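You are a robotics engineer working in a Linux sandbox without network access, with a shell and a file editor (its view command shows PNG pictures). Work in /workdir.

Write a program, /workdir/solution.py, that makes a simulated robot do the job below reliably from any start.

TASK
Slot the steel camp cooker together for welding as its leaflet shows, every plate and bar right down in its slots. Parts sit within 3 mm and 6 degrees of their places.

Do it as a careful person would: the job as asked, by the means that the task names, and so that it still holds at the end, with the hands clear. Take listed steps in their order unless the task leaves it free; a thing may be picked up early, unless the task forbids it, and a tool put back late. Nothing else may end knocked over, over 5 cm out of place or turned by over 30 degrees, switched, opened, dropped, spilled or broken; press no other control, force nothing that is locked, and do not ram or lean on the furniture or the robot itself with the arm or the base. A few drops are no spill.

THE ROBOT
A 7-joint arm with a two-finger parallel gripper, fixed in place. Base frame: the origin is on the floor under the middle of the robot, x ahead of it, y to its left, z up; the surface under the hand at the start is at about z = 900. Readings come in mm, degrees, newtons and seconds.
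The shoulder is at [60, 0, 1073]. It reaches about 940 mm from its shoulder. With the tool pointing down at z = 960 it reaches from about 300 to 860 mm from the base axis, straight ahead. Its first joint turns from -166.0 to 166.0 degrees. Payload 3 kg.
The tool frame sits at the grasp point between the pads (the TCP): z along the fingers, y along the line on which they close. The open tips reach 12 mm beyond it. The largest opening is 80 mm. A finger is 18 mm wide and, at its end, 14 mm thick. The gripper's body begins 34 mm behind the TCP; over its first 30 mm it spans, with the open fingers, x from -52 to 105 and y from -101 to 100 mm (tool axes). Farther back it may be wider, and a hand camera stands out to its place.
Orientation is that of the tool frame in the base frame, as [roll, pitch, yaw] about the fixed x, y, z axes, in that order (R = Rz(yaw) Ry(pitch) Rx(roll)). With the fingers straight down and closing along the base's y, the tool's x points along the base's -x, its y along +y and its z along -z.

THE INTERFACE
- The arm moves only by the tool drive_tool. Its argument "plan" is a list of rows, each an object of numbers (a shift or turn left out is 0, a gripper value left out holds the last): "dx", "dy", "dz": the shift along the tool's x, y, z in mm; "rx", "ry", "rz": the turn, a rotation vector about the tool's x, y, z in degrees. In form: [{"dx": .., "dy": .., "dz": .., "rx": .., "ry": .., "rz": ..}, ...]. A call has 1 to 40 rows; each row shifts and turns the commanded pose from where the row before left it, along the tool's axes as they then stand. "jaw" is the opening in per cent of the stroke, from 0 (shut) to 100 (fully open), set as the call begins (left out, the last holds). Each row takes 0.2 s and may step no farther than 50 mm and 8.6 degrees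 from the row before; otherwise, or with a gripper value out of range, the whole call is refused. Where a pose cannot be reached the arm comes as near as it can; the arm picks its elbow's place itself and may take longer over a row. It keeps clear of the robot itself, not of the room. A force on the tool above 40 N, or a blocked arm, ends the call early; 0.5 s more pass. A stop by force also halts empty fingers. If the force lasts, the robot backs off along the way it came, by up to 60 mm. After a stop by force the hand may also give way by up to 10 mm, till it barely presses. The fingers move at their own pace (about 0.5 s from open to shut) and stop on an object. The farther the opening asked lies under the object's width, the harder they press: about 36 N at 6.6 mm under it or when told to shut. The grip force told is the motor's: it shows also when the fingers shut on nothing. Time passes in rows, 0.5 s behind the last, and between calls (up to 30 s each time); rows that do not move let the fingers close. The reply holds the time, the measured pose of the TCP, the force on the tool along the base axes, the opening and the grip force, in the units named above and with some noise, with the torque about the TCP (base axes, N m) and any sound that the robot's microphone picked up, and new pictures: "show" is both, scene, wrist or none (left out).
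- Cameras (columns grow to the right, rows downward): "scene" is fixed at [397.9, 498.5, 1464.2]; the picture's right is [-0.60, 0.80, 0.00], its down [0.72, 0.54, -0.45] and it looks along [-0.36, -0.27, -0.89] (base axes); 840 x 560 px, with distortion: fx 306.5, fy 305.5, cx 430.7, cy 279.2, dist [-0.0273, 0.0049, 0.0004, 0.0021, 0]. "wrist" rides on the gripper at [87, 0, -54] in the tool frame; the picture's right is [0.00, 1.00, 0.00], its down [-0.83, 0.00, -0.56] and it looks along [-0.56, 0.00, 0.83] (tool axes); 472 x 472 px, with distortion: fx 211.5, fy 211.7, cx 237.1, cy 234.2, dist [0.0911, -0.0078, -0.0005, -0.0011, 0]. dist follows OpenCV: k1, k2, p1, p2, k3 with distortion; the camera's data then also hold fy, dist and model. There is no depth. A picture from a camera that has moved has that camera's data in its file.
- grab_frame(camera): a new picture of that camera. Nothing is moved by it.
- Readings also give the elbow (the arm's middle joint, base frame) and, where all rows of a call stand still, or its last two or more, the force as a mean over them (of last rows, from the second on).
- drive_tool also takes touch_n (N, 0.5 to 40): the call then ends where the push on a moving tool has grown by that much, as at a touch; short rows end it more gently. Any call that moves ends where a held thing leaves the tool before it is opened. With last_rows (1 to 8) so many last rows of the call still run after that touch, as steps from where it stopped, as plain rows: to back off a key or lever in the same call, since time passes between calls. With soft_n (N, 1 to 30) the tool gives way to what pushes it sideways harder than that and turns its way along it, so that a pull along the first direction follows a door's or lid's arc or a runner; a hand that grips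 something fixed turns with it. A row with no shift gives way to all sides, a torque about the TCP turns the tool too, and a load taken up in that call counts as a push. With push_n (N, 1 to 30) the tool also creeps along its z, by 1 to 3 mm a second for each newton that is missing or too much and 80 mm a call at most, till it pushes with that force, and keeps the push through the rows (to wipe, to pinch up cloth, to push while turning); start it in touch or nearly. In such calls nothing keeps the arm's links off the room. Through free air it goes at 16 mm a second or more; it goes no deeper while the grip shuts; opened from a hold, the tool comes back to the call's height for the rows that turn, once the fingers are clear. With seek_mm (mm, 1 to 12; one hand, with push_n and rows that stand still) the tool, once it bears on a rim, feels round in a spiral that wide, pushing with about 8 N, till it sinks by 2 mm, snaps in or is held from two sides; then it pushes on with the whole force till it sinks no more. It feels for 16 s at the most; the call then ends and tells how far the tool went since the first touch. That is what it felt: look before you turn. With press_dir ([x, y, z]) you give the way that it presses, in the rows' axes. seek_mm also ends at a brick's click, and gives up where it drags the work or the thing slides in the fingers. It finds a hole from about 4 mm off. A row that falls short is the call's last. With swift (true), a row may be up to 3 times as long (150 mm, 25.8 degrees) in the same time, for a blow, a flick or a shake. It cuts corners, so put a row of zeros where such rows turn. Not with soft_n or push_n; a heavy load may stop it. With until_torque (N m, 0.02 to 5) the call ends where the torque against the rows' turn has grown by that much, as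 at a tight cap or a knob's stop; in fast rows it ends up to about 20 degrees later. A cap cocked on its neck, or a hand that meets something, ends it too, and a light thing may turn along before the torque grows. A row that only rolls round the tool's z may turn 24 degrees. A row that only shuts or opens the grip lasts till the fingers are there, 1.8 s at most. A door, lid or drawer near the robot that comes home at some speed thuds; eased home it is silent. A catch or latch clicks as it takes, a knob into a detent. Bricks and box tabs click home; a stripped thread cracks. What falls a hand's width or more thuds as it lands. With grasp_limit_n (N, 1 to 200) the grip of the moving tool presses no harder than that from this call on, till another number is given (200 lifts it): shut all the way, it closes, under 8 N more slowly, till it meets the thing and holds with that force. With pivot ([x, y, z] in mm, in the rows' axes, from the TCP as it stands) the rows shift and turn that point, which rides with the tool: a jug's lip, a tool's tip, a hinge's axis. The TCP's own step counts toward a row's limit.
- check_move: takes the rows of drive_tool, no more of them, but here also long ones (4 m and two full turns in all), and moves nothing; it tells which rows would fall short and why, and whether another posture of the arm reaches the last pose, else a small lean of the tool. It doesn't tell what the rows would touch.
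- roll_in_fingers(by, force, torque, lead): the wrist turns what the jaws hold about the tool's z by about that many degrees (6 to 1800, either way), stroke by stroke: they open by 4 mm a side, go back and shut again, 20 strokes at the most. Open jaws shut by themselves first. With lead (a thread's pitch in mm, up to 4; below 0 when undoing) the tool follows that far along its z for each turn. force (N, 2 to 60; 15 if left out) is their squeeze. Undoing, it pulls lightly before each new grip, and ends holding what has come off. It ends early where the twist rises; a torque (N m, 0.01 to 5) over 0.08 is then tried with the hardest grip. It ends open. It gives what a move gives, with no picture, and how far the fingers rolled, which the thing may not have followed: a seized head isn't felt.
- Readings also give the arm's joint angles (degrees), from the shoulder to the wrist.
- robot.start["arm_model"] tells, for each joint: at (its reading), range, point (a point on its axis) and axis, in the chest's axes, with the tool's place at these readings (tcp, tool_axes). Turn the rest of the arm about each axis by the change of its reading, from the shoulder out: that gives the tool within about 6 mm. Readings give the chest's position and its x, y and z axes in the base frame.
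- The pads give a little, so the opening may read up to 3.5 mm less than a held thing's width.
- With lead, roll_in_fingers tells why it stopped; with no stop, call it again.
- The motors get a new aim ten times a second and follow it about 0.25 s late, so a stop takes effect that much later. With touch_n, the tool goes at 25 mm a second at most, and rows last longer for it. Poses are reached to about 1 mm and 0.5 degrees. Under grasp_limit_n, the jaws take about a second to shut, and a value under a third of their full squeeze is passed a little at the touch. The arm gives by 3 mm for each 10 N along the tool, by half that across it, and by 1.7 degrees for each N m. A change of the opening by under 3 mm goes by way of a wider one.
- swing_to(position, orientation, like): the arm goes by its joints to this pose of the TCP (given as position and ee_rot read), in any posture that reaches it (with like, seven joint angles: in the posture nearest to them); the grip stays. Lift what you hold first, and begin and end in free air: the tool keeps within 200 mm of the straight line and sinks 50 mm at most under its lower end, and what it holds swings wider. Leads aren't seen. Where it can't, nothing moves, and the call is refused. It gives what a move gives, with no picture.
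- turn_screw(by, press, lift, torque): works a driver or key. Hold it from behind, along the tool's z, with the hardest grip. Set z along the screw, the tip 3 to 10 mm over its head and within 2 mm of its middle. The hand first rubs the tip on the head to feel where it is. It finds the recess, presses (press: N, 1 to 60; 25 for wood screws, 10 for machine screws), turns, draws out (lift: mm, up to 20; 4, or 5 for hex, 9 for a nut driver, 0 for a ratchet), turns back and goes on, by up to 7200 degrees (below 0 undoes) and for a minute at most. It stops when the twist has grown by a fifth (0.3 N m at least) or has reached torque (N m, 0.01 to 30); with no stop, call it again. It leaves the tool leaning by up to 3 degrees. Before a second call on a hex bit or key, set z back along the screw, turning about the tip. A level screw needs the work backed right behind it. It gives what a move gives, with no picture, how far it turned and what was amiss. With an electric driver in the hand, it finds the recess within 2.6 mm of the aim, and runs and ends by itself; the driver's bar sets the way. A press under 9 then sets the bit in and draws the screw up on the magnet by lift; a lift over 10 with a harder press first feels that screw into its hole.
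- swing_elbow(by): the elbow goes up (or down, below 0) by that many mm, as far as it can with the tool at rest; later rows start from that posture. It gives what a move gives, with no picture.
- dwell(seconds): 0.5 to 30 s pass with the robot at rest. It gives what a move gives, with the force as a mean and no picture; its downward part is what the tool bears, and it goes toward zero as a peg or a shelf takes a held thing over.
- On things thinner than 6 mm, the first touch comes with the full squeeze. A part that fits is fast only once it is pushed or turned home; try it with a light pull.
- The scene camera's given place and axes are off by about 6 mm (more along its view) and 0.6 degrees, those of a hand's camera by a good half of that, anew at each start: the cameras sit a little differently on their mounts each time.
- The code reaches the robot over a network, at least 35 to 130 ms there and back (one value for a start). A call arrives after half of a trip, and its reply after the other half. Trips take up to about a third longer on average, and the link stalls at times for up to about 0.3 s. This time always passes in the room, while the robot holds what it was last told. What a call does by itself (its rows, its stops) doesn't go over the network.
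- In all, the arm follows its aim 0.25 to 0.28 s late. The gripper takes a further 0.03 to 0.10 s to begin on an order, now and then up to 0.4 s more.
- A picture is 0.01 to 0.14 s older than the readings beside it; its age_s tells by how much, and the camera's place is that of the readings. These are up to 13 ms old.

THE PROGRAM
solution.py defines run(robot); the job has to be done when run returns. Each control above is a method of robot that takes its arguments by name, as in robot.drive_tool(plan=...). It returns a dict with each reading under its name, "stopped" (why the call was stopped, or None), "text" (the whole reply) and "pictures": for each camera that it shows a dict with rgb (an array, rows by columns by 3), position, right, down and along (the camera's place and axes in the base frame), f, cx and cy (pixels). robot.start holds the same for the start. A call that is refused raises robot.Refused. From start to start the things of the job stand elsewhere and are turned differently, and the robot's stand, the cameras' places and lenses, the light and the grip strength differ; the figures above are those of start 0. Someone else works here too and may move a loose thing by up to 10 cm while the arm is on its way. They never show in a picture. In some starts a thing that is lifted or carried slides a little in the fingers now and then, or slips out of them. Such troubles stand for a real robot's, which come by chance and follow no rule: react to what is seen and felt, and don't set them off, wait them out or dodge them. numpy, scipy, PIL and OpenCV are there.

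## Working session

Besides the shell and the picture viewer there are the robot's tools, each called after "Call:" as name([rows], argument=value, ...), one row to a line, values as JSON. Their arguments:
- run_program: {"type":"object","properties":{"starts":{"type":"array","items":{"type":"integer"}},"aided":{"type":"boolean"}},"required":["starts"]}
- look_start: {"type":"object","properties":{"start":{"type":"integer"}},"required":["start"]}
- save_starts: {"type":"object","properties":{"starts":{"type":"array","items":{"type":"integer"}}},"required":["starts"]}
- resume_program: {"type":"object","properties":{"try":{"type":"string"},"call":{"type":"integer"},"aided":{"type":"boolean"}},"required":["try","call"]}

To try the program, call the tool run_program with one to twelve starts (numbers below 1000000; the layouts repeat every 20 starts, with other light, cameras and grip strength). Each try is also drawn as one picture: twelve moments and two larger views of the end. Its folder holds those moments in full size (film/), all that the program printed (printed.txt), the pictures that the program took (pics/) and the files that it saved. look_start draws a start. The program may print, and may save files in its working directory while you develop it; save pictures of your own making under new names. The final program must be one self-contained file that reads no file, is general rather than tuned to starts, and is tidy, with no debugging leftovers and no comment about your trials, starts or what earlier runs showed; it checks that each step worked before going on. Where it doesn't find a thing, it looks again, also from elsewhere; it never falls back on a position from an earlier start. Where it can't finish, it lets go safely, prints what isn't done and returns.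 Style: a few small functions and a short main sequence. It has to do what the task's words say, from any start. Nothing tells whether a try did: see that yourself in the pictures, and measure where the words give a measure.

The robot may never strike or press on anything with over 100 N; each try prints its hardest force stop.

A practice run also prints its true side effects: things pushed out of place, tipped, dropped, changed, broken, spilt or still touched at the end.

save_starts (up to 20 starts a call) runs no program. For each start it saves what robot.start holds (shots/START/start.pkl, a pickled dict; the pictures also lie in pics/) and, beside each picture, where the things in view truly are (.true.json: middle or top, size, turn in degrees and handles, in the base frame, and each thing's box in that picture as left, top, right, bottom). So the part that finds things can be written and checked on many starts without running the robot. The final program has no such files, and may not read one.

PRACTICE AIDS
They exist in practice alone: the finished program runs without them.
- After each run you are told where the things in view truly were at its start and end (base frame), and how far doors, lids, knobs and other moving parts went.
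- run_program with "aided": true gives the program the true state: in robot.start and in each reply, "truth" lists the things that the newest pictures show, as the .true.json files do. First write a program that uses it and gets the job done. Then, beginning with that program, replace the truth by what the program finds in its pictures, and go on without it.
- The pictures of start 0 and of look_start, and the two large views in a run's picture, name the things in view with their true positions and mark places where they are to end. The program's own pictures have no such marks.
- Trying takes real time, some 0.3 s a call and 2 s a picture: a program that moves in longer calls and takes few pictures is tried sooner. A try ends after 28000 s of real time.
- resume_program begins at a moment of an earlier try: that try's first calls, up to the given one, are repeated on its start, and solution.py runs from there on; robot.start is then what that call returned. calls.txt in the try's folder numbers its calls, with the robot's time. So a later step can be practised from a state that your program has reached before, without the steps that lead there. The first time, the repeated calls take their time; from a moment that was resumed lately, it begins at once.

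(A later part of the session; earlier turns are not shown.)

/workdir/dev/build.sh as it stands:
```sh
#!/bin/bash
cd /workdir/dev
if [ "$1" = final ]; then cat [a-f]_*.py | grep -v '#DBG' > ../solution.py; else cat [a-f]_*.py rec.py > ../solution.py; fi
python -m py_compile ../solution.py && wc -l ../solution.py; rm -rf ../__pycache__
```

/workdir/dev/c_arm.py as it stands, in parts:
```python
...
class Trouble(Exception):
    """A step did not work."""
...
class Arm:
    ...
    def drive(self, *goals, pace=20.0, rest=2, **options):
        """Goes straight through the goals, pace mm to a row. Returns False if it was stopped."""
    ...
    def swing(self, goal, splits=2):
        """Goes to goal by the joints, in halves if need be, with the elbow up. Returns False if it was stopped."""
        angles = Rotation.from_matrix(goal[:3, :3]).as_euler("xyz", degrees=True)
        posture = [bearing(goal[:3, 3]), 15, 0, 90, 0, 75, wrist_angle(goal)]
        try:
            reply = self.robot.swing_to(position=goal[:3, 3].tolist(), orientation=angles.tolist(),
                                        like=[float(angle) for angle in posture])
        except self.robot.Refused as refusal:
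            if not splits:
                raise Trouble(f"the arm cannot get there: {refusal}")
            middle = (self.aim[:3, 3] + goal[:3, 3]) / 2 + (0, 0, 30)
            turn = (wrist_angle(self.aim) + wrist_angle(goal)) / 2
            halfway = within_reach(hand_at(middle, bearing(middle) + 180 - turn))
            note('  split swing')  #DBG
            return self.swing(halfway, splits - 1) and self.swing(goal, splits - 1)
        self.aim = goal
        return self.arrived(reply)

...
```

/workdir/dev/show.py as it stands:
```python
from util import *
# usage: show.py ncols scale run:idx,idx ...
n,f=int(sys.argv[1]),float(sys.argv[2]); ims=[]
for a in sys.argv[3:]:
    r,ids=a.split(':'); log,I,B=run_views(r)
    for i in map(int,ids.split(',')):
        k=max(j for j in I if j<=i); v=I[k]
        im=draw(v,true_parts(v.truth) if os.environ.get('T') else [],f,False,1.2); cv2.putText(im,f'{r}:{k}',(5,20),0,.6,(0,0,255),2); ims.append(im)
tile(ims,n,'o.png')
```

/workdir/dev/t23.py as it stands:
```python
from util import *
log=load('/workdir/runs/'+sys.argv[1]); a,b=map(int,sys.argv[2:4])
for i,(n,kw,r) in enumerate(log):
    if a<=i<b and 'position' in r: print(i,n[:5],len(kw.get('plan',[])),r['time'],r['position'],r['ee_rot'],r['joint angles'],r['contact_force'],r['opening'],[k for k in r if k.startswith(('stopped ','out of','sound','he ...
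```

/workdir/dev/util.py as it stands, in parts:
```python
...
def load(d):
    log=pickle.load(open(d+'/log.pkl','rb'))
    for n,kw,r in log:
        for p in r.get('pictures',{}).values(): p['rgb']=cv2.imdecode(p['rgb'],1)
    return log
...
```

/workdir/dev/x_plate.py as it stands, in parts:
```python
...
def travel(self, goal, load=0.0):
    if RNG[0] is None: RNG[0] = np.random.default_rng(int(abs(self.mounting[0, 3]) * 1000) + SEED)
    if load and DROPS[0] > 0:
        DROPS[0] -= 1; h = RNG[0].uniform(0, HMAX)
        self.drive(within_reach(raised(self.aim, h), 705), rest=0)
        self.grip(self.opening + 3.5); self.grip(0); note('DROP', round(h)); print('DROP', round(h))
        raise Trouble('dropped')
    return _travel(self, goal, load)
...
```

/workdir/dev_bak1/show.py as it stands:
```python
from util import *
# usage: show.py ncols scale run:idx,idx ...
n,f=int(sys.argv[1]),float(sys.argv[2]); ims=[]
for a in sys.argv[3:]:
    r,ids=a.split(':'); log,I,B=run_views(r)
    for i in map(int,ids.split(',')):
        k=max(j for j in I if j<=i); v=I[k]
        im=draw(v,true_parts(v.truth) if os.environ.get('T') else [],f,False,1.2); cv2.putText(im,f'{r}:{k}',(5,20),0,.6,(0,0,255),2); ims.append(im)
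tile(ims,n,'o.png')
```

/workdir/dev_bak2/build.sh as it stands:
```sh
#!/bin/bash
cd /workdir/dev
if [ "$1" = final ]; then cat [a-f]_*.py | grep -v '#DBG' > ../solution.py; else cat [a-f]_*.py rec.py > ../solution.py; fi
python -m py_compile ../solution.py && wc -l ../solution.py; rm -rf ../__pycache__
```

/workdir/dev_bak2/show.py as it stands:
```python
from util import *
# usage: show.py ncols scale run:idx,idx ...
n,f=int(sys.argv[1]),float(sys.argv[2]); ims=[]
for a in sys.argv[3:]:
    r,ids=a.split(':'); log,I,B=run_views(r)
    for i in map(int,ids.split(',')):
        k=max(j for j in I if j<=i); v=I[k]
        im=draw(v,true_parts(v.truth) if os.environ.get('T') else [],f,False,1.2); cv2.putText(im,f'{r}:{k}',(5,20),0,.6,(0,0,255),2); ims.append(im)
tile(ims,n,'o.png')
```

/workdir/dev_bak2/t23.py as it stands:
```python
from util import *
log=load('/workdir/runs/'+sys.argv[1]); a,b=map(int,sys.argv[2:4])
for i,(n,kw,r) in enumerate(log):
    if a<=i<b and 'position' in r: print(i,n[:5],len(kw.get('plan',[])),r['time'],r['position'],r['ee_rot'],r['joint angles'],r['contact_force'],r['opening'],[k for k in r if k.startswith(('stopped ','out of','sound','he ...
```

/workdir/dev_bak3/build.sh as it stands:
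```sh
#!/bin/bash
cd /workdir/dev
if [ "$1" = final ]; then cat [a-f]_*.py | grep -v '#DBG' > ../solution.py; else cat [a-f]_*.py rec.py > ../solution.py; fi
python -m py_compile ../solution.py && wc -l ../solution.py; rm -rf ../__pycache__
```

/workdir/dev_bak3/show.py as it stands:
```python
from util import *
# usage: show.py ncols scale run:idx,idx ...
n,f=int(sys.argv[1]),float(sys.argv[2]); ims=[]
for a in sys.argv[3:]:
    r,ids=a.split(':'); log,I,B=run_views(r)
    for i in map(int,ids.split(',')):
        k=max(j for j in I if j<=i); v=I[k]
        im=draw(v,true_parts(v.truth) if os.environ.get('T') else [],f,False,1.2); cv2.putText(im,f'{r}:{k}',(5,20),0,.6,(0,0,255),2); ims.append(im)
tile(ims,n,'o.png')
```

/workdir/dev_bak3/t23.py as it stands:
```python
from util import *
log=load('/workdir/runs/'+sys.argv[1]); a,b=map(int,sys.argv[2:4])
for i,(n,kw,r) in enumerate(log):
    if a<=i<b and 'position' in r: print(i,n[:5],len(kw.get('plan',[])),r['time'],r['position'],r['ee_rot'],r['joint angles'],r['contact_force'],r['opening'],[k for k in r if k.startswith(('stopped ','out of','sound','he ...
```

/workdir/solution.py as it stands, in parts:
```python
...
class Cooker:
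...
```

View /workdir/runs/021_start50/film.png

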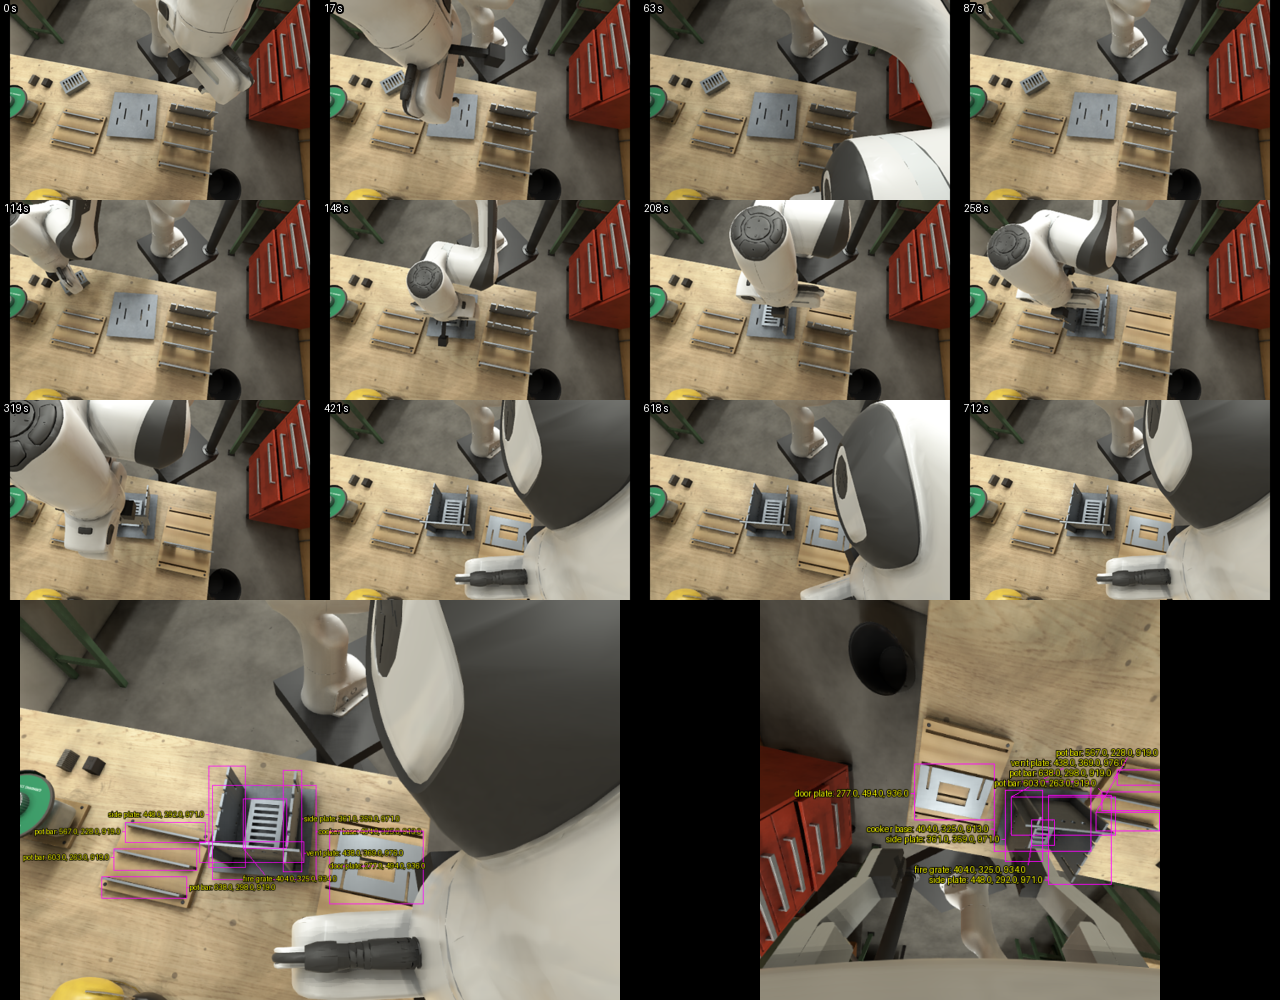

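```bash
cd /workdir/dev; cat util.py | head -60; python - <<'E'
import glob,pickle,os
for d in sorted(glob.glob('/workdir/runs/0*')):
    f=d+'/notes.txt'
    if not os.path.exists(f): continue
    L=open(f).read().split('\n'); step=None; ev=[]
    if any(l.startswith('DROP') for l in L) or not any(l.startswith('grate') for l in L): continue
    for l in L:
        if ' call ' in l: step=l.split(' call')[0]
        if 'held thing left' in l: ev.append((step,'OUT z=%s'%l.split('[')[1].split()[2]))
        if l.startswith('TROUBLE it is not in the fingers'): ev.append((step,'nif'))
        if l.startswith(' in hand'):
            try:
                z=float(l.split('[')[1].split(']')[0].split()[2])
                if z<-5: ev.append((step,'slid %d'%z))
            except: pass
    print(d.split('/')[-1],step,ev)
E
```

```text
import pickle,glob,sys,time,os
for f in sorted(glob.glob('/workdir/dev/[a-f]_*.py')): exec(compile(open(f).read(),f,'exec'))
def load(d):
    log=pickle.load(open(d+'/log.pkl','rb'))
    for n,kw,r in log:
        for p in r.get('pictures',{}).values(): p['rgb']=cv2.imdecode(p['rgb'],1)
    return log
def tool_of(r): return pose(r['position'],*r['ee_rot'][::-1])
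def wviews(log,M):
    out=[];last=None
    M[:]=inv(tool_of(log[0][2]))@camera_of(log[0][2]['pictures']['wrist'])
    for i,(n,kw,r) in enumerate(log):
        if 'position' in r: last=r
        if 'wrist' in r.get('pictures',{}):
            v=View(r['pictures']['wrist'],tool_of(last),last['opening'],M); v.truth=r.get('truth'); v.idx=i; out.append(v)
    return out
SH={'cooker base':BASE,'fire grate':GRATE,'side plate':SIDE,'door plate':DOOR,'vent plate':VENT,'pot bar':BAR}
def true_parts(truth):
    return [Part(SH[t['name']],pose((*t['centre'][:2],t['foot_top_z'][1]),t['yaw']+90*(t['name'] in('cooker base','fire grate')))) for t in truth if t['name'] in SH]
def draw(view,parts,f=2,hand=True,gain=1.0):
    im=cv2.resize(np.clip(view.rgb*gain,0,255).astype(np.uint8)[...,::-1],None,fx=f,fy=f,interpolation=cv2.INTER_CUBIC)
    for p in list(parts)+(view.hand if hand else []):
        P=apply(p.at,p.shape.points); s=view.sees(P,parts)
        for u in view.project(P[s]):
            cv2.circle(im,tuple(np.round(((u+.5)*f-.5)*16).astype(int).tolist()),12,(0,255,0) if p in view.hand else (0,0,255),-1,cv2.LINE_AA,4)
    return im
def tile(ims,n,name):
    ims=list(ims)
    while len(ims)%n: ims.append(np.zeros_like(ims[0]))
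    cv2.imwrite('/workdir/pics/'+name,np.vstack([np.hstack(ims[i:i+n]) for i in range(0,len(ims),n)]))
def fmt(T): return np.r_[T[:3,3],Rotation.from_matrix(T[:3,:3]).as_euler('xyz',degrees=True)].round(2)
np.set_printoptions(suppress=True,linewidth=200,precision=2)
import json
def start_truth(s):
    tr={}
    for f in sorted(glob.glob(f'/workdir/shots/{s}/pics/*.true.json')):
        for t in json.load(open(f))['things']: tr[(t['name'],tuple(np.round(t['centre'])))]=t
    return list(tr.values())
def note(*a): print(*a)
Part.name=property(lambda p:[k for k,v in SH.items() if v is p.shape][0])
import re
def mount_of(d):
    l=[x for x in open(d+'/notes.txt') if x.startswith('base [')][-1]
    a,b=[np.array(g.split(),float) for g in re.findall(r'\[(.*?)\]',l)]
    return pose(b[:3],*b[:2:-1]),pose(a[:3],*a[:2:-1])
def run_views(name):
    d='/workdir/runs/'+name; log=load(d); M=np.eye(4); V=wviews(log,M); M[:],B=mount_of(d)
    return log,{v.idx:v for v in V},B
007_start3 pot bar []
008_start0 third pot bar []
008_start1 second side plate [('second side plate', 'slid -8'), ('second side plate', 'slid -9'), ('second side plate', 'slid -7'), ('second side plate', 'slid -9'), ('second side plate', 'slid -8')]
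008_start11 vent plate []
008_start15 grate []
008_start6 third pot bar []
008_start8 third pot bar []
010_start1 third pot bar []
010_start15 third pot bar []
011_start11 third pot bar []
011_start13 third pot bar []
011_start16 second pot bar [('second pot bar', 'OUT z=1054.5')]
011_start17 third pot bar [('first pot bar', 'OUT z=959.3'), ('first pot bar', 'slid -9')]
011_start2 third pot bar [('first pot bar', 'slid -29'), ('first pot bar', 'OUT z=1054.2')]
011_start21 third pot bar [('second pot bar', 'OUT z=949.4')]
012_start0 grate []
013_start0 grate []
016_start23 third pot bar []
016_start25 third pot bar [('third pot bar', 'slid -19')]
016_start27 third pot bar [('first pot bar', 'nif'), ('first pot bar', 'OUT z=951.9')]
016_start28 vent plate []
016_start29 third pot bar []
016_start30 third pot bar []
016_start32 third pot bar []
016_start34 third pot bar [('first side plate', 'slid -20')]
016_start36 third pot bar []
016_start38 third pot bar [('vent plate', 'slid -17'), ('first pot bar', 'OUT z=950.7'), ('first pot bar', 'nif')]
016_start39 third pot bar []
016_start44 door plate [('second side plate', 'OUT z=1190.4')]
021_start28 third pot bar []
021_start44 third pot bar []
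021_start47 third pot bar [('first pot bar', 'nif')]
021_start48 grate [('grate', 'OUT z=1110.6')]
021_start49 third pot bar []
021_start50 door plate [('door plate', 'OUT z=1120.4')]
021_start51 third pot bar []
021_start52 third pot bar []
021_start54 third pot bar [('second side plate', 'slid -16'), ('first pot bar', 'slid -6')]
021_start55 third pot bar []
```

```bash
cd /workdir/dev; python t23.py 021_start28 140 166 | cut -c1-200; sed -n '/^vent/,/^door/p' ../runs/021_start28/notes.txt | tail -n +24 | cut -c1-150;  python t23.py 021_start28 190 212 | cut -c1-200 | grep -B1 swing
```

```text
140 drive 4 267.1 [565.8, 572.3, 1051.3] [180.0, -0.1, -48.3] [46.9, 45.6, 3.1, 53.2, -2.4, 81.2, -82.3] [-0.5, -0.3, -1.0] 18.9 [] []
141 drive 2 268.1 [565.6, 571.9, 1079.5] [-179.0, -0.1, -48.3] [46.9, 44.9, 3.3, 50.4, -2.6, 83.7, -82.3] [0.7, -0.3, -0.4] 18.9 [] []
142 swing 0 273.0 [430.1, 711.9, 1080.0] [174.7, -21.5, 136.9] [67.5, 48.8, -19.1, 49.0, 35.6, 76.9, 93.6] [-0.3, -0.5, -0.5] 18.9 [] []
143 drive 5 274.6 [429.8, 711.9, 1047.9] [178.9, -20.5, 135.4] [65.8, 54.2, -18.2, 42.8, 35.0, 81.0, 95.7] [-0.2, 0.0, -0.6] 18.9 [] []
144 drive 1 275.4 [429.8, 711.9, 1048.0] [178.9, -20.5, 135.4] [65.8, 54.2, -18.2, 42.8, 35.0, 81.0, 95.7] [-0.2, -0.3, -0.5] 18.9 [] ['wrist']
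145 drive 11 278.2 [429.0, 711.8, 1019.3] [179.9, -20.0, 135.1] [67.8, 55.2, -21.5, 45.6, 37.9, 79.4, 94.0] [1.0, -0.3, 0.3] 18.9 [] []
146 drive 1 279.0 [428.9, 711.9, 1019.3] [179.9, -20.0, 135.1] [67.8, 55.2, -21.5, 45.6, 37.9, 79.4, 94.0] [0.6, 0.0, -0.2] 18.9 [] ['wrist']
147 drive 11 281.8 [428.8, 711.5, 988.6] [179.9, -20.0, 134.7] [68.6, 55.2, -21.1, 50.2, 38.1, 75.3, 92.6] [-0.3, -0.3, -0.1] 18.9 [] []
148 drive 1 282.6 [428.8, 711.5, 988.8] [179.9, -20.0, 134.7] [68.6, 55.1, -21.1, 50.2, 38.1, 75.3, 92.6] [-0.9, 0.5, 0.0] 18.9 [] ['wrist']
149 drive 3 283.9 [428.8, 711.5, 988.7] [179.9, -20.0, 134.7] [68.6, 55.2, -21.1, 50.2, 38.1, 75.3, 92.6] [0.0, -0.8, 0.0] 18.9 [] []
150 drive 4 285.4 [428.7, 711.6, 988.9] [179.8, -20.0, 135.0] [68.6, 55.2, -21.0, 50.0, 38.1, 75.4, 92.3] [0.0, 0.4, 2.6] 4.2 [] []
151 drive 8 287.6 [429.2, 712.0, 1017.2] [179.9, -20.0, 135.0] [67.6, 55.2, -20.8, 45.9, 37.3, 79.0, 94.2] [0.1, -0.3, -4.9] 4.2 [] []
152 drive 9 290.1 [429.0, 711.6, 1178.8] [165.9, -23.5, 140.2] [68.1, 42.5, -20.2, 48.1, 36.2, 75.8, 93.3] [-0.5, -0.5, -5.9] 4.2 [] []
153 drive 8 292.5 [428.9, 711.9, 1209.1] [165.0, -23.8, 140.4] [66.0, 45.2, -19.5, 39.2, 36.1, 80.3, 96.0] [-0.6, -0.5, -5.2] 4.2 [] []
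154 drive 1 293.3 [429.2, 712.2, 1209.2] [162.0, -24.2, 141.7] [68.3, 40.5, -20.0, 48.4, 36.1, 73.9, 92.9] [0.2, -0.3, -4.6] 4.2 [] []
155 drive 8 295.9 [429.2, 712.4, 1239.2] [161.3, -24.4, 141.8] [65.6, 44.2, -19.1, 37.4, 36.1, 79.3, 96.0] [0.7, 0.0, -4.9] 4.2 [] []
156 drive 1 296.8 [428.8, 712.6, 1239.3] [158.3, -24.7, 143.2] [70.5, 39.7, -24.7, 47.3, 39.7, 73.5, 91.8] [-0.3, 0.1, -4.4] 4.2 [] []
157 drive 8 299.2 [428.8, 712.6, 1269.3] [157.2, -25.1, 143.6] [67.2, 43.6, -23.5, 36.2, 40.0, 78.5, 94.9] [0.4, 0.1, -4.6] 4.2 [] []
158 drive 1 300.2 [429.1, 712.3, 1269.1] [153.6, -25.5, 145.1] [70.8, 37.4, -24.4, 48.5, 40.0, 70.4, 90.7] [-0.6, 0.1, -4.1] 4.2 [] []
159 swing 0 301.3 [419.2, 721.8, 1179.6] [164.5, -23.9, 140.5] [70.7, 42.5, -22.7, 49.1, 38.1, 73.9, 93.3] [-0.4, -0.1, -4.7] 4.2 [] []
160 drive 9 303.7 [417.9, 721.9, 1068.1] [176.9, -20.8, 135.9] [67.9, 52.9, -20.2, 43.1, 36.4, 80.2, 96.4] [-0.2, 1.5, -5.1] 4.2 [] []
161 drive 1 304.5 [417.9, 721.9, 1068.2] [176.9, -20.8, 136.0] [67.9, 52.9, -20.2, 43.1, 36.4, 80.2, 96.4] [0.5, -0.7, -4.6] 4.2 [] ['wrist']
162 drive 7 306.5 [428.2, 711.2, 1054.9] [179.0, -20.2, 135.3] [66.6, 54.0, -20.0, 42.5, 36.1, 82.0, 95.9] [-0.3, 0.4, -4.3] 4.2 [] []
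163 drive 1 307.3 [428.2, 711.2, 1055.0] [179.0, -20.2, 135.3] [66.6, 54.0, -20.0, 42.4, 36.1, 82.0, 95.9] [0.1, -0.1, -3.8] 4.2 [] ['wrist']
164 drive 10 310.4 [429.3, 711.4, 1035.7] [179.4, -20.0, 135.2] [66.9, 54.3, -19.8, 44.5, 36.0, 80.2, 95.1] [-0.4, 0.0, -3.9] 4.2 [] []
165 drive 5 312.0 [428.3, 711.2, 1030.4] [-179.9, -20.1, 134.9] [66.6, 55.0, -19.4, 43.8, 36.2, 80.8, 95.3] [0.3, -0.3, -5.0] 4.2 [] []
 plan 4.688006792610893 [  0.   0. -16. 180. -20.   0.]
 pick fit [ 428.08  712.02 1004.49   -0.27    0.3   134.87] 0.8
 pick fit [ 428.75  711.61 1004.46   -0.35    0.31  134.87] 0.77
 pick fit [ 428.14  711.94 1004.53   -0.3     0.31  134.93] 0.96
 closed [ 0.08  0.29 -0.36  0.17 -0.19  0.13] [0.04 0.82 0.57 0.02 0.02 0.03] 3.7
  split swing
  split swing
  split swing
 in hand [-0.47  0.36 -1.61  0.   -0.   -0.01] 0.83 true (array([-0.51, -0.25, -0.43]), 0) 3.7 214
 base moved [-0.38 -0.11 -0.    0.   -0.   -0.03] 0.71
  at 5 [  0.07   0.3  108.81  -0.09  -0.1   -0.03] [-0.24 -0.04 -4.07  0.01 -0.01 -0.01]
  STOP stopped in row 39: the force on the tool changed by as much as [ 488.3  577.2 1010.9  180.   -19.5   41.3] [ 0.3  -0.1  -3.7   0.12 -0.06  0.01
  down [-0.51  0.01 -1.29  0.    0.3  -0.  ] [ 0.54 -0.06  0.37]
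  press [-0.66  0.68 -1.19  0.09  0.    0.23] [1.01 0.35 6.86]
 let go [ 487.21  576.91 1025.02    0.09    0.     41.53] [ 0.31  0.12  2.6  -0.27  0.16  0.07]
 placed [ 1.16 -1.04  0.45  0.46  0.02  0.13] 0.87
door plate call 227 t 451.3
190 swing 0 356.8 [413.3, 739.4, 1121.0] [173.2, -21.8, 87.3] [48.8, 42.4, 25.8, 59.3, -17.9, 58.9, -194.7] [0.0, -0.1, -0.1] 59.6 [] []
--
194 drive 1 373.8 [413.3, 739.4, 1121.2] [173.3, -21.8, 87.1] [48.8, 42.4, 25.7, 59.3, -17.9, 58.9, -194.6] [0.6, -0.1, 0.0] 19.2 [] []
195 swing 0 381.3 [428.5, 712.1, 1080.2] [174.8, -21.0, 136.5] [68.3, 48.9, -20.4, 49.0, 36.0, 77.1, 94.0] [-0.8, -0.1, 0.1] 19.2 [] []
--
205 drive 9 398.6 [428.4, 711.8, 1180.0] [165.7, -23.4, 140.2] [69.1, 42.5, -21.8, 48.4, 37.1, 75.7, 93.1] [-0.2, -0.1, -5.5] 3.7 [] []
206 swing 0 401.8 [446.0, 680.3, 1224.2] [165.4, 18.7, -158.8] [61.9, 31.1, -2.3, 59.5, 1.4, 65.8, 36.2] [0.4, 0.3, -3.8] 3.7 [] []
207 swing 0 404.1 [463.5, 649.0, 1209.6] [-170.4, 15.1, -89.3] [56.2, 30.6, 3.0, 60.3, -1.9, 71.3, -30.5] [0.3, -0.4, -4.2] 3.7 [] []
208 swing 0 406.6 [481.2, 617.6, 1225.0] [-164.6, -2.6, -25.2] [53.8, 28.9, 2.9, 59.9, -1.7, 75.6, -98.7] [-0.4, -0.7, -4.5] 3.7 [] []
209 swing 0 408.9 [498.4, 585.8, 1180.0] [-179.8, -19.7, 40.9] [45.2, 20.7, 11.1, 80.8, -9.7, 59.9, -162.6] [-0.3, 0.0, -5.5] 3.7 [] []
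```

```bash
cd /workdir/dev; python - <<'E'
from util import *
log=load('/workdir/runs/021_start28')
print(log[0][2]['pictures']['scene']['position'])
for i in (152,205,206): print(log[i][1] if i==206 else '',log[i][2]['elbow'],log[i][2]['text'][:150])
E
grep -l "split swing" ../runs/*/notes.txt
```

```text
[  52.1  649.4 1624. ]
 [187.0, 242.5, 1252.8] time: 290.1
position: [429.0, 711.6, 1178.8]
ee_rot: [165.9, -23.5, 140.2]
contact_force: [-0.5, -0.5, -5.9]
torque: [0.02, 0.04, 0.0]
opening: 4.2
fi
 [185.0, 240.3, 1254.7] time: 398.6
position: [428.4, 711.8, 1180.0]
ee_rot: [165.7, -23.4, 140.2]
contact_force: [-0.2, -0.1, -5.5]
torque: [-0.05, -0.03, 0.02]
opening: 3.7
{'position': [445.8446582073682, 680.2621378224085, 1225.0], 'orientation': [165.31473252470732, 18.875862752532758, -158.5715199707288], 'like': [60.438094372083015, 15.0, 0.0, 90.0, 0.0, 75.0, 36.555417721919355]} [170.3, 204.2, 1298.9] time: 401.8
position: [446.0, 680.3, 1224.2]
ee_rot: [165.4, 18.7, -158.8]
contact_force: [0.4, 0.3, -3.8]
torque: [-0.07, 0.05, 0.01]
opening: 3.7
fi
../runs/021_start28/notes.txt
```

```bash
cd /workdir/dev; python - <<'E'
s=open('c_arm.py').read()
old='''        except self.robot.Refused as refusal:
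            if not splits:
                raise Trouble(f"the arm cannot get there: {refusal}")
'''
new='''        except self.robot.Refused:
            if not splits:
                return self.drive(goal)
'''
assert old in s; s=s.replace(old,new)
open('c_arm.py','w').write(s)
E
python show.py 3 1.1 021_start48:75,79,83 021_start50:203,207 019_start40:150; python - <<'E'
from util import *
for r,i in (('021_start48',87),('021_start50',215),('019_start40',150)):
    log=pickle.load(open(f'/workdir/runs/{r}/log.pkl','rb'))
    print(r,[t for l in log[i-16:i] for t in l[2].get('truth') or [] if t.get('tilt',0)>3][-1:])
E
```

```text
021_start48 [{'name': 'fire grate', 'centre': [561.0, 469.0, 927.0], 'size': [63.0, 96.0, 30.0], 'yaw': -57.0, 'tilt': 26, 'foot_top_z': [900.0, 954.0]}]
021_start50 [{'name': 'door plate', 'centre': [277.0, 494.0, 936.0], 'size': [150.0, 4.0, 100.0], 'yaw': -45.0, 'tilt': 90, 'foot_top_z': [934.0, 938.0]}]
019_start40 [{'name': 'side plate', 'centre': [153.0, 356.0, 920.0], 'size': [150.0, 4.0, 111.0], 'yaw': -45.0, 'tilt': 109, 'foot_top_z': [900.0, 939.0]}]
```

View /workdir/pics/o.png

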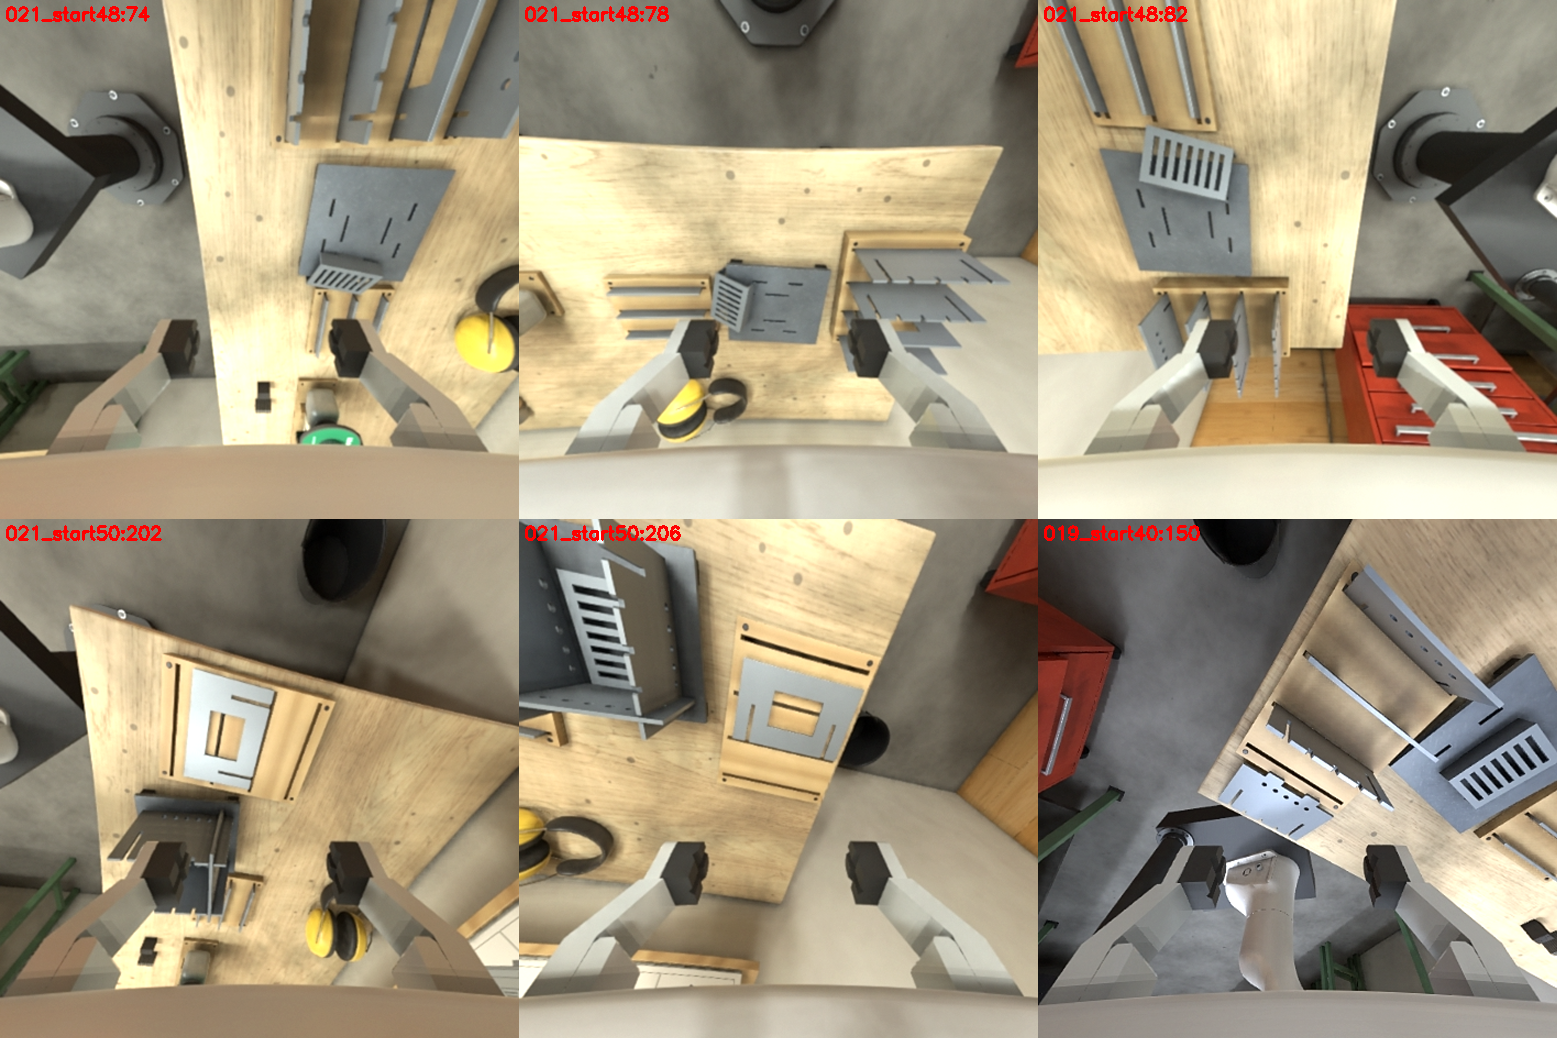

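```bash
cd /workdir/dev; ./build.sh; (cat x_plate.py; cat <<'E'
SEED,HMAX,NDROP=1,130,dict(grategrate=4)
STEPS = STEPS[:1]
_fa2 = Cooker.find_again
def fa(self, views, part):
    try: _fa2(self, views, part)
    except Trouble: raise SystemExit
Cooker.find_again = fa
_run = run
def run(robot):
    try: _run(robot)
    except SystemExit: print('lost')
E
) >> ../solution.py; sed -i 's/uniform(0, HMAX)/uniform(20, HMAX)/' ../solution.py
```

```text
1129 ../solution.py
```

Call:
run_program(starts=[60,61,62,63,64,65], aided=true)

```text
start 60: the program ran to its end; ended at 606 s after 313 calls; force stops 0; side effects: none; picture: runs/022_start60/film.png
truly, at the start (base frame, mm): cooker base middle [437.0, 383.0, 913.0], turned 128.0 degrees; fire grate middle [424.0, 135.0, 915.0], turned -142.0 degrees; side plate middle [196.0, 408.0, 960.0], turned -45.0 degrees; side plate middle [238.0, 450.0, 960.0], turned -45.0 degrees; door plate middle [281.0, 493.0, 954.0], turned -45.0 degrees; vent plate middle [323.0, 535.0, 954.0], turned -45.0 degrees; pot bar middle [532.0, 192.0, 919.0], turned -45.0 degrees; pot bar middle [567.0, 228.0, 919.0], turned -45.0 degrees; pot bar middle [602.0, 263.0, 919.0], turned -45.0 degrees; cooker leaflet middle [664.0, 606.0, 1220.0], turned -46.0 degrees
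truly, at the end (base frame, mm): cooker base middle [437.0, 383.0, 913.0], turned 128.0 degrees; fire grate middle [437.0, 384.0, 934.0], turned -52.0 degrees; side plate middle [196.0, 408.0, 960.0], turned -45.0 degrees; side plate middle [238.0, 450.0, 960.0], turned -45.0 degrees; door plate middle [281.0, 493.0, 954.0], turned -45.0 degrees; vent plate middle [323.0, 535.0, 954.0], turned -45.0 degrees; pot bar middle [532.0, 192.0, 919.0], turned -45.0 degrees; pot bar middle [567.0, 228.0, 919.0], turned -45.0 degrees; pot bar middle [602.0, 263.0, 919.0], turned -45.0 degrees; ear defenders middle [721.0, 438.0, 941.0], turned 45.0 degrees
truly, parts that move: left workbench drawer slides from 0 (shut) to 415 (open) mm: 0 at the start, 0 to 0 on the way, 0 at the end
DROP 108
grate: dropped
  true [432.0, 207.0, 915.0] 0
grate: the hand met something
  true [432.0, 207.0, 915.0] 0
grate: the hand met something
  true [432.0, 207.0, 915.0] 0
grate: the hand met something
  true [432.0, 207.0, 915.0] 0
DROP 76
grate: dropped
  true [410.0, 183.0, 915.0] 0
DROP 43
grate: dropped
  true [349.0, 182.0, 915.0] 0
DROP 70
grate: dropped
  true [352.0, 179.0, 915.0] 0
The cooker is slotted together.

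start 61: the program ran to its end; ended at 449 s after 232 calls; force stops 0; side effects: none; picture: runs/022_start61/film.png
truly, at the start (base frame, mm): cooker base middle [396.0, 414.0, 913.0], turned 53.0 degrees; fire grate middle [641.0, 188.0, 915.0], turned 121.0 degrees; side plate middle [267.0, 549.0, 960.0], turned -45.0 degrees; side plate middle [309.0, 592.0, 960.0], turned -45.0 degrees; door plate middle [351.0, 634.0, 954.0], turned -45.0 degrees; vent plate middle [394.0, 677.0, 954.0], turned -45.0 degrees; pot bar middle [602.0, 334.0, 919.0], turned -45.0 degrees; pot bar middle [638.0, 369.0, 919.0], turned -45.0 degrees; pot bar middle [673.0, 404.0, 919.0], turned -45.0 degrees
truly, at the end (base frame, mm): cooker base middle [396.0, 414.0, 913.0], turned 53.0 degrees; fire grate middle [395.0, 413.0, 934.0], turned -127.0 degrees; side plate middle [267.0, 549.0, 960.0], turned -45.0 degrees; side plate middle [309.0, 592.0, 960.0], turned -45.0 degrees; door plate middle [351.0, 634.0, 954.0], turned -45.0 degrees; vent plate middle [394.0, 677.0, 954.0], turned -45.0 degrees; pot bar middle [602.0, 334.0, 919.0], turned -45.0 degrees; pot bar middle [638.0, 369.0, 919.0], turned -45.0 degrees; pot bar middle [673.0, 404.0, 919.0], turned -45.0 degrees; cooker leaflet middle [742.0, 740.0, 1220.0], turned -44.0 degrees
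DROP 25
grate: dropped
  true [642.0, 189.0, 915.0] 0
DROP 91
grate: dropped
  true [643.0, 188.0, 915.0] 0
DROP 118
grate: dropped
  true [643.0, 187.0, 915.0] 0
DROP 32
grate: dropped
  true [642.0, 187.0, 915.0] 0
The cooker is slotted together.

start 62: the program ran to its end; ended at 442 s after 232 calls; force stops 0; side effects: none; picture: runs/022_start62/film.png
truly, at the start (base frame, mm): cooker base middle [425.0, 438.0, 913.0], turned -137.0 degrees; fire grate middle [369.0, 170.0, 915.0], turned -3.0 degrees; side plate middle [161.0, 443.0, 960.0], turned -45.0 degrees; side plate middle [203.0, 486.0, 960.0], turned -45.0 degrees; door plate middle [245.0, 528.0, 954.0], turned -45.0 degrees; vent plate middle [288.0, 571.0, 954.0], turned -45.0 degrees; pot bar middle [496.0, 228.0, 919.0], turned -45.0 degrees; pot bar middle [532.0, 263.0, 919.0], turned -45.0 degrees; pot bar middle [567.0, 298.0, 919.0], turned -45.0 degrees; cooker leaflet middle [628.0, 635.0, 1220.0], turned -45.0 degrees
truly, at the end (base frame, mm): cooker base middle [425.0, 438.0, 913.0], turned -137.0 degrees; fire grate middle [425.0, 438.0, 934.0], turned 42.0 degrees; side plate middle [161.0, 443.0, 960.0], turned -45.0 degrees; side plate middle [203.0, 486.0, 960.0], turned -45.0 degrees; door plate middle [245.0, 528.0, 954.0], turned -45.0 degrees; vent plate middle [288.0, 571.0, 954.0], turned -45.0 degrees; pot bar middle [496.0, 228.0, 919.0], turned -45.0 degrees; pot bar middle [532.0, 263.0, 919.0], turned -45.0 degrees; pot bar middle [567.0, 298.0, 919.0], turned -45.0 degrees; cooker leaflet middle [628.0, 635.0, 1220.0], turned -45.0 degrees; ear defenders middle [686.0, 474.0, 941.0], turned 45.0 degrees
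truly, parts that move: left workbench drawer slides from 0 (shut) to 415 (open) mm: 0 at the start, 0 to 0 on the way, 0 at the end
DROP 70
grate: dropped
  true [370.0, 170.0, 915.0] 0
DROP 96
grate: dropped
  true [370.0, 169.0, 915.0] 0
DROP 90
grate: dropped
  true [360.0, 168.0, 915.0] 0
DROP 126
grate: dropped
  true [360.0, 168.0, 915.0] 0
The cooker is slotted together.

start 63: the program ran to its end; ended at 546 s after 287 calls; force stops 0; side effects: none; picture: runs/022_start63/film.png
truly, at the start (base frame, mm): cooker base middle [430.0, 418.0, 913.0], turned -47.0 degrees; fire grate middle [457.0, 192.0, 915.0], turned 102.0 degrees; side plate middle [196.0, 479.0, 960.0], turned -45.0 degrees; side plate middle [238.0, 521.0, 960.0], turned -45.0 degrees; door plate middle [281.0, 564.0, 954.0], turned -45.0 degrees; vent plate middle [323.0, 606.0, 954.0], turned -45.0 degrees; pot bar middle [532.0, 263.0, 919.0], turned -45.0 degrees; pot bar middle [567.0, 298.0, 919.0], turned -45.0 degrees; pot bar middle [602.0, 334.0, 919.0], turned -45.0 degrees
truly, at the end (base frame, mm): cooker base middle [430.0, 418.0, 913.0], turned -47.0 degrees; fire grate middle [431.0, 418.0, 934.0], turned -47.0 degrees; side plate middle [196.0, 479.0, 960.0], turned -45.0 degrees; side plate middle [238.0, 521.0, 960.0], turned -45.0 degrees; door plate middle [281.0, 564.0, 954.0], turned -45.0 degrees; vent plate middle [323.0, 606.0, 954.0], turned -45.0 degrees; pot bar middle [532.0, 263.0, 919.0], turned -45.0 degrees; pot bar middle [567.0, 298.0, 919.0], turned -45.0 degrees; pot bar middle [602.0, 334.0, 919.0], turned -45.0 degrees; cooker leaflet middle [664.0, 671.0, 1220.0], turned -45.0 degrees; ear defenders middle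 [721.0, 509.0, 941.0], turned 45.0 degrees; knurled lock nut middle [691.0, 132.0, 1021.0], turned -45.0 degrees; new grinding disc middle [691.0, 132.0, 1011.0], turned -45.0 degrees
truly, parts that move: left workbench drawer slides from 0 (shut) to 415 (open) mm: 0 at the start, 0 to 0 on the way, 0 at the end
DROP 60
grate: dropped
  true [457.0, 191.0, 915.0] 0
DROP 40
grate: dropped
  true [457.0, 191.0, 915.0] 0
DROP 62
grate: dropped
  true [457.0, 191.0, 915.0] 0
DROP 99
grate: dropped
  true [483.0, 170.0, 915.0] 0
grate: the arm was stopped on its way
  true [483.0, 218.0, 918.0] 9
grate: it is no longer where it was
  true [483.0, 218.0, 918.0] 9
The cooker is slotted together.

start 64: the program ran to its end; ended at 444 s after 233 calls; force stops 0; side effects: none; picture: runs/022_start64/film.png
truly, at the start (base frame, mm): cooker base middle [500.0, 440.0, 913.0], turned 50.0 degrees; fire grate middle [370.0, 218.0, 915.0], turned 65.0 degrees; side plate middle [231.0, 443.0, 960.0], turned -45.0 degrees; side plate middle [274.0, 486.0, 960.0], turned -45.0 degrees; door plate middle [316.0, 528.0, 954.0], turned -45.0 degrees; vent plate middle [359.0, 571.0, 954.0], turned -45.0 degrees; pot bar middle [567.0, 228.0, 919.0], turned -45.0 degrees; pot bar middle [603.0, 263.0, 919.0], turned -45.0 degrees; pot bar middle [638.0, 298.0, 919.0], turned -45.0 degrees
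truly, at the end (base frame, mm): cooker base middle [500.0, 440.0, 913.0], turned 50.0 degrees; fire grate middle [500.0, 440.0, 934.0], turned -130.0 degrees; side plate middle [231.0, 443.0, 960.0], turned -45.0 degrees; side plate middle [274.0, 486.0, 960.0], turned -45.0 degrees; door plate middle [316.0, 528.0, 954.0], turned -45.0 degrees; vent plate middle [359.0, 571.0, 954.0], turned -45.0 degrees; pot bar middle [567.0, 228.0, 919.0], turned -45.0 degrees; pot bar middle [603.0, 263.0, 919.0], turned -45.0 degrees; pot bar middle [638.0, 298.0, 919.0], turned -45.0 degrees; cooker leaflet middle [699.0, 635.0, 1220.0], turned -45.0 degrees; ear defenders middle [757.0, 474.0, 941.0], turned 45.0 degrees; knurled lock nut middle [726.0, 97.0, 1021.0], turned -45.0 degrees
truly, parts that move: left workbench drawer slides from 0 (shut) to 415 (open) mm: 0 at the start, 0 to 0 on the way, 0 at the end
DROP 94
grate: dropped
  true [373.0, 223.0, 915.0] 0
DROP 77
grate: dropped
  true [369.0, 278.0, 915.0] 0
DROP 68
grate: dropped
  true [369.0, 277.0, 915.0] 0
DROP 20
grate: dropped
  true [367.0, 283.0, 915.0] 0
The cooker is slotted together.

start 65: the program ran to its end; ended at 452 s after 233 calls; force stops 0; side effects: none; picture: runs/022_start65/film.png
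truly, at the start (base frame, mm): cooker base middle [550.0, 486.0, 913.0], turned -125.0 degrees; fire grate middle [556.0, 226.0, 915.0], turned -139.0 degrees; side plate middle [302.0, 514.0, 960.0], turned -45.0 degrees; side plate middle [344.0, 556.0, 960.0], turned -45.0 degrees; door plate middle [387.0, 599.0, 954.0], turned -45.0 degrees; vent plate middle [429.0, 641.0, 954.0], turned -45.0 degrees; pot bar middle [638.0, 298.0, 919.0], turned -45.0 degrees; pot bar middle [673.0, 334.0, 919.0], turned -45.0 degrees; pot bar middle [709.0, 369.0, 919.0], turned -45.0 degrees
truly, at the end (base frame, mm): cooker base middle [550.0, 486.0, 913.0], turned -125.0 degrees; fire grate middle [550.0, 486.0, 934.0], turned -126.0 degrees; side plate middle [302.0, 514.0, 960.0], turned -45.0 degrees; side plate middle [344.0, 556.0, 960.0], turned -45.0 degrees; door plate middle [387.0, 599.0, 954.0], turned -45.0 degrees; vent plate middle [429.0, 641.0, 954.0], turned -45.0 degrees; pot bar middle [638.0, 298.0, 919.0], turned -45.0 degrees; pot bar middle [673.0, 334.0, 919.0], turned -45.0 degrees; pot bar middle [709.0, 369.0, 919.0], turned -45.0 degrees; cooker leaflet middle [791.0, 688.0, 1220.0], turned -45.0 degrees; ear defenders middle [827.0, 544.0, 941.0], turned 45.0 degrees
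truly, parts that move: left workbench drawer slides from 0 (shut) to 415 (open) mm: 0 at the start, 0 to 0 on the way, 0 at the end
DROP 39
grate: dropped
  true [556.0, 226.0, 915.0] 0
DROP 78
grate: dropped
  true [556.0, 226.0, 915.0] 0
DROP 39
grate: dropped
  true [556.0, 225.0, 915.0] 0
DROP 83
grate: dropped
  true [554.0, 227.0, 915.0] 0
The cooker is slotted together.
```

```bash
cd /workdir/dev; sed -n '/^DROP 108/,/^DROP 76/p' ../runs/022_start60/notes.txt | grep -v "TRUE\|askew\|stray" | cut -c1-190; python show.py 3 1.0 022_start60:80,92,94
```

```text
DROP 108
TROUBLE dropped 71
 found False [432.42 207.5  929.54   0.01  -0.05 127.58]
 plan 156.0191936005048 [  0.     0.    -7.32 180.    14.     0.  ]
 pick fit [432.29 207.57 930.31   0.02  -0.   127.5 ] 0.97
 pick fit [432.54 207.25 930.83   0.01  -0.09 127.52] 0.91
  STOP stopped in row 9: the force on the tool changed by as much as  [432.4 208.  930.2 180.   14.  127.5] [-1.1   0.1   1.4   0.02 -0.02  0.03]
TROUBLE the hand met something 97
 found False [432.38 207.4  929.77  -0.17   0.24 127.54]
 plan 184.11717229814582 [  0.     0.    -8.16 180.     7.   180.  ]
 pick fit [432.35 207.32 930.3   -0.17   0.21 127.53] 0.92
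 pick fit [432.25 207.38 931.16  -0.14   0.1  127.57] 0.87
  STOP stopped in row 9: the force on the tool changed by as much as  [ 432.5  208.   929.  -179.8    6.8  -52.5] [-0.4  -0.4  -0.1   0.02 -0.06  0.  ]
TROUBLE the hand met something 123
 found False [432.53 207.36 930.42   0.09  -0.04 127.66]
 plan 206.58139177314308 [-24.    0.   -6.6 180.   20.  180. ]
 pick fit [432.7  206.86 930.56   0.01  -0.04 127.65] 0.9
 pick fit [432.58 207.25 930.72   0.    -0.   127.58] 0.9
  STOP stopped in row 9: the force on the tool changed by as much as  [ 447.1  187.   930.6 -180.    20.   -52.6] [-0.6  -0.2   0.9   0.04 -0.03  0.01]
TROUBLE the hand met something 149
 found False [432.24 207.43 929.08  -0.15   0.12 127.55]
 plan 181.64866013941707 [ 24.     0.    -7.32 180.    14.     0.  ]
 pick fit [432.37 207.34 929.92  -0.13   0.16 127.62] 0.96
 pick fit [432.49 207.25 930.72  -0.09   0.01 127.63] 0.91
 pick fit [432.22 207.05 931.02  -0.11  -0.11 127.58] 0.91
 closed [ 0.18 -0.35  0.62  0.03 -0.01  0.05] [-0.21 -0.29  0.43 -0.04  0.03  0.01] 63.1
DROP 76
```

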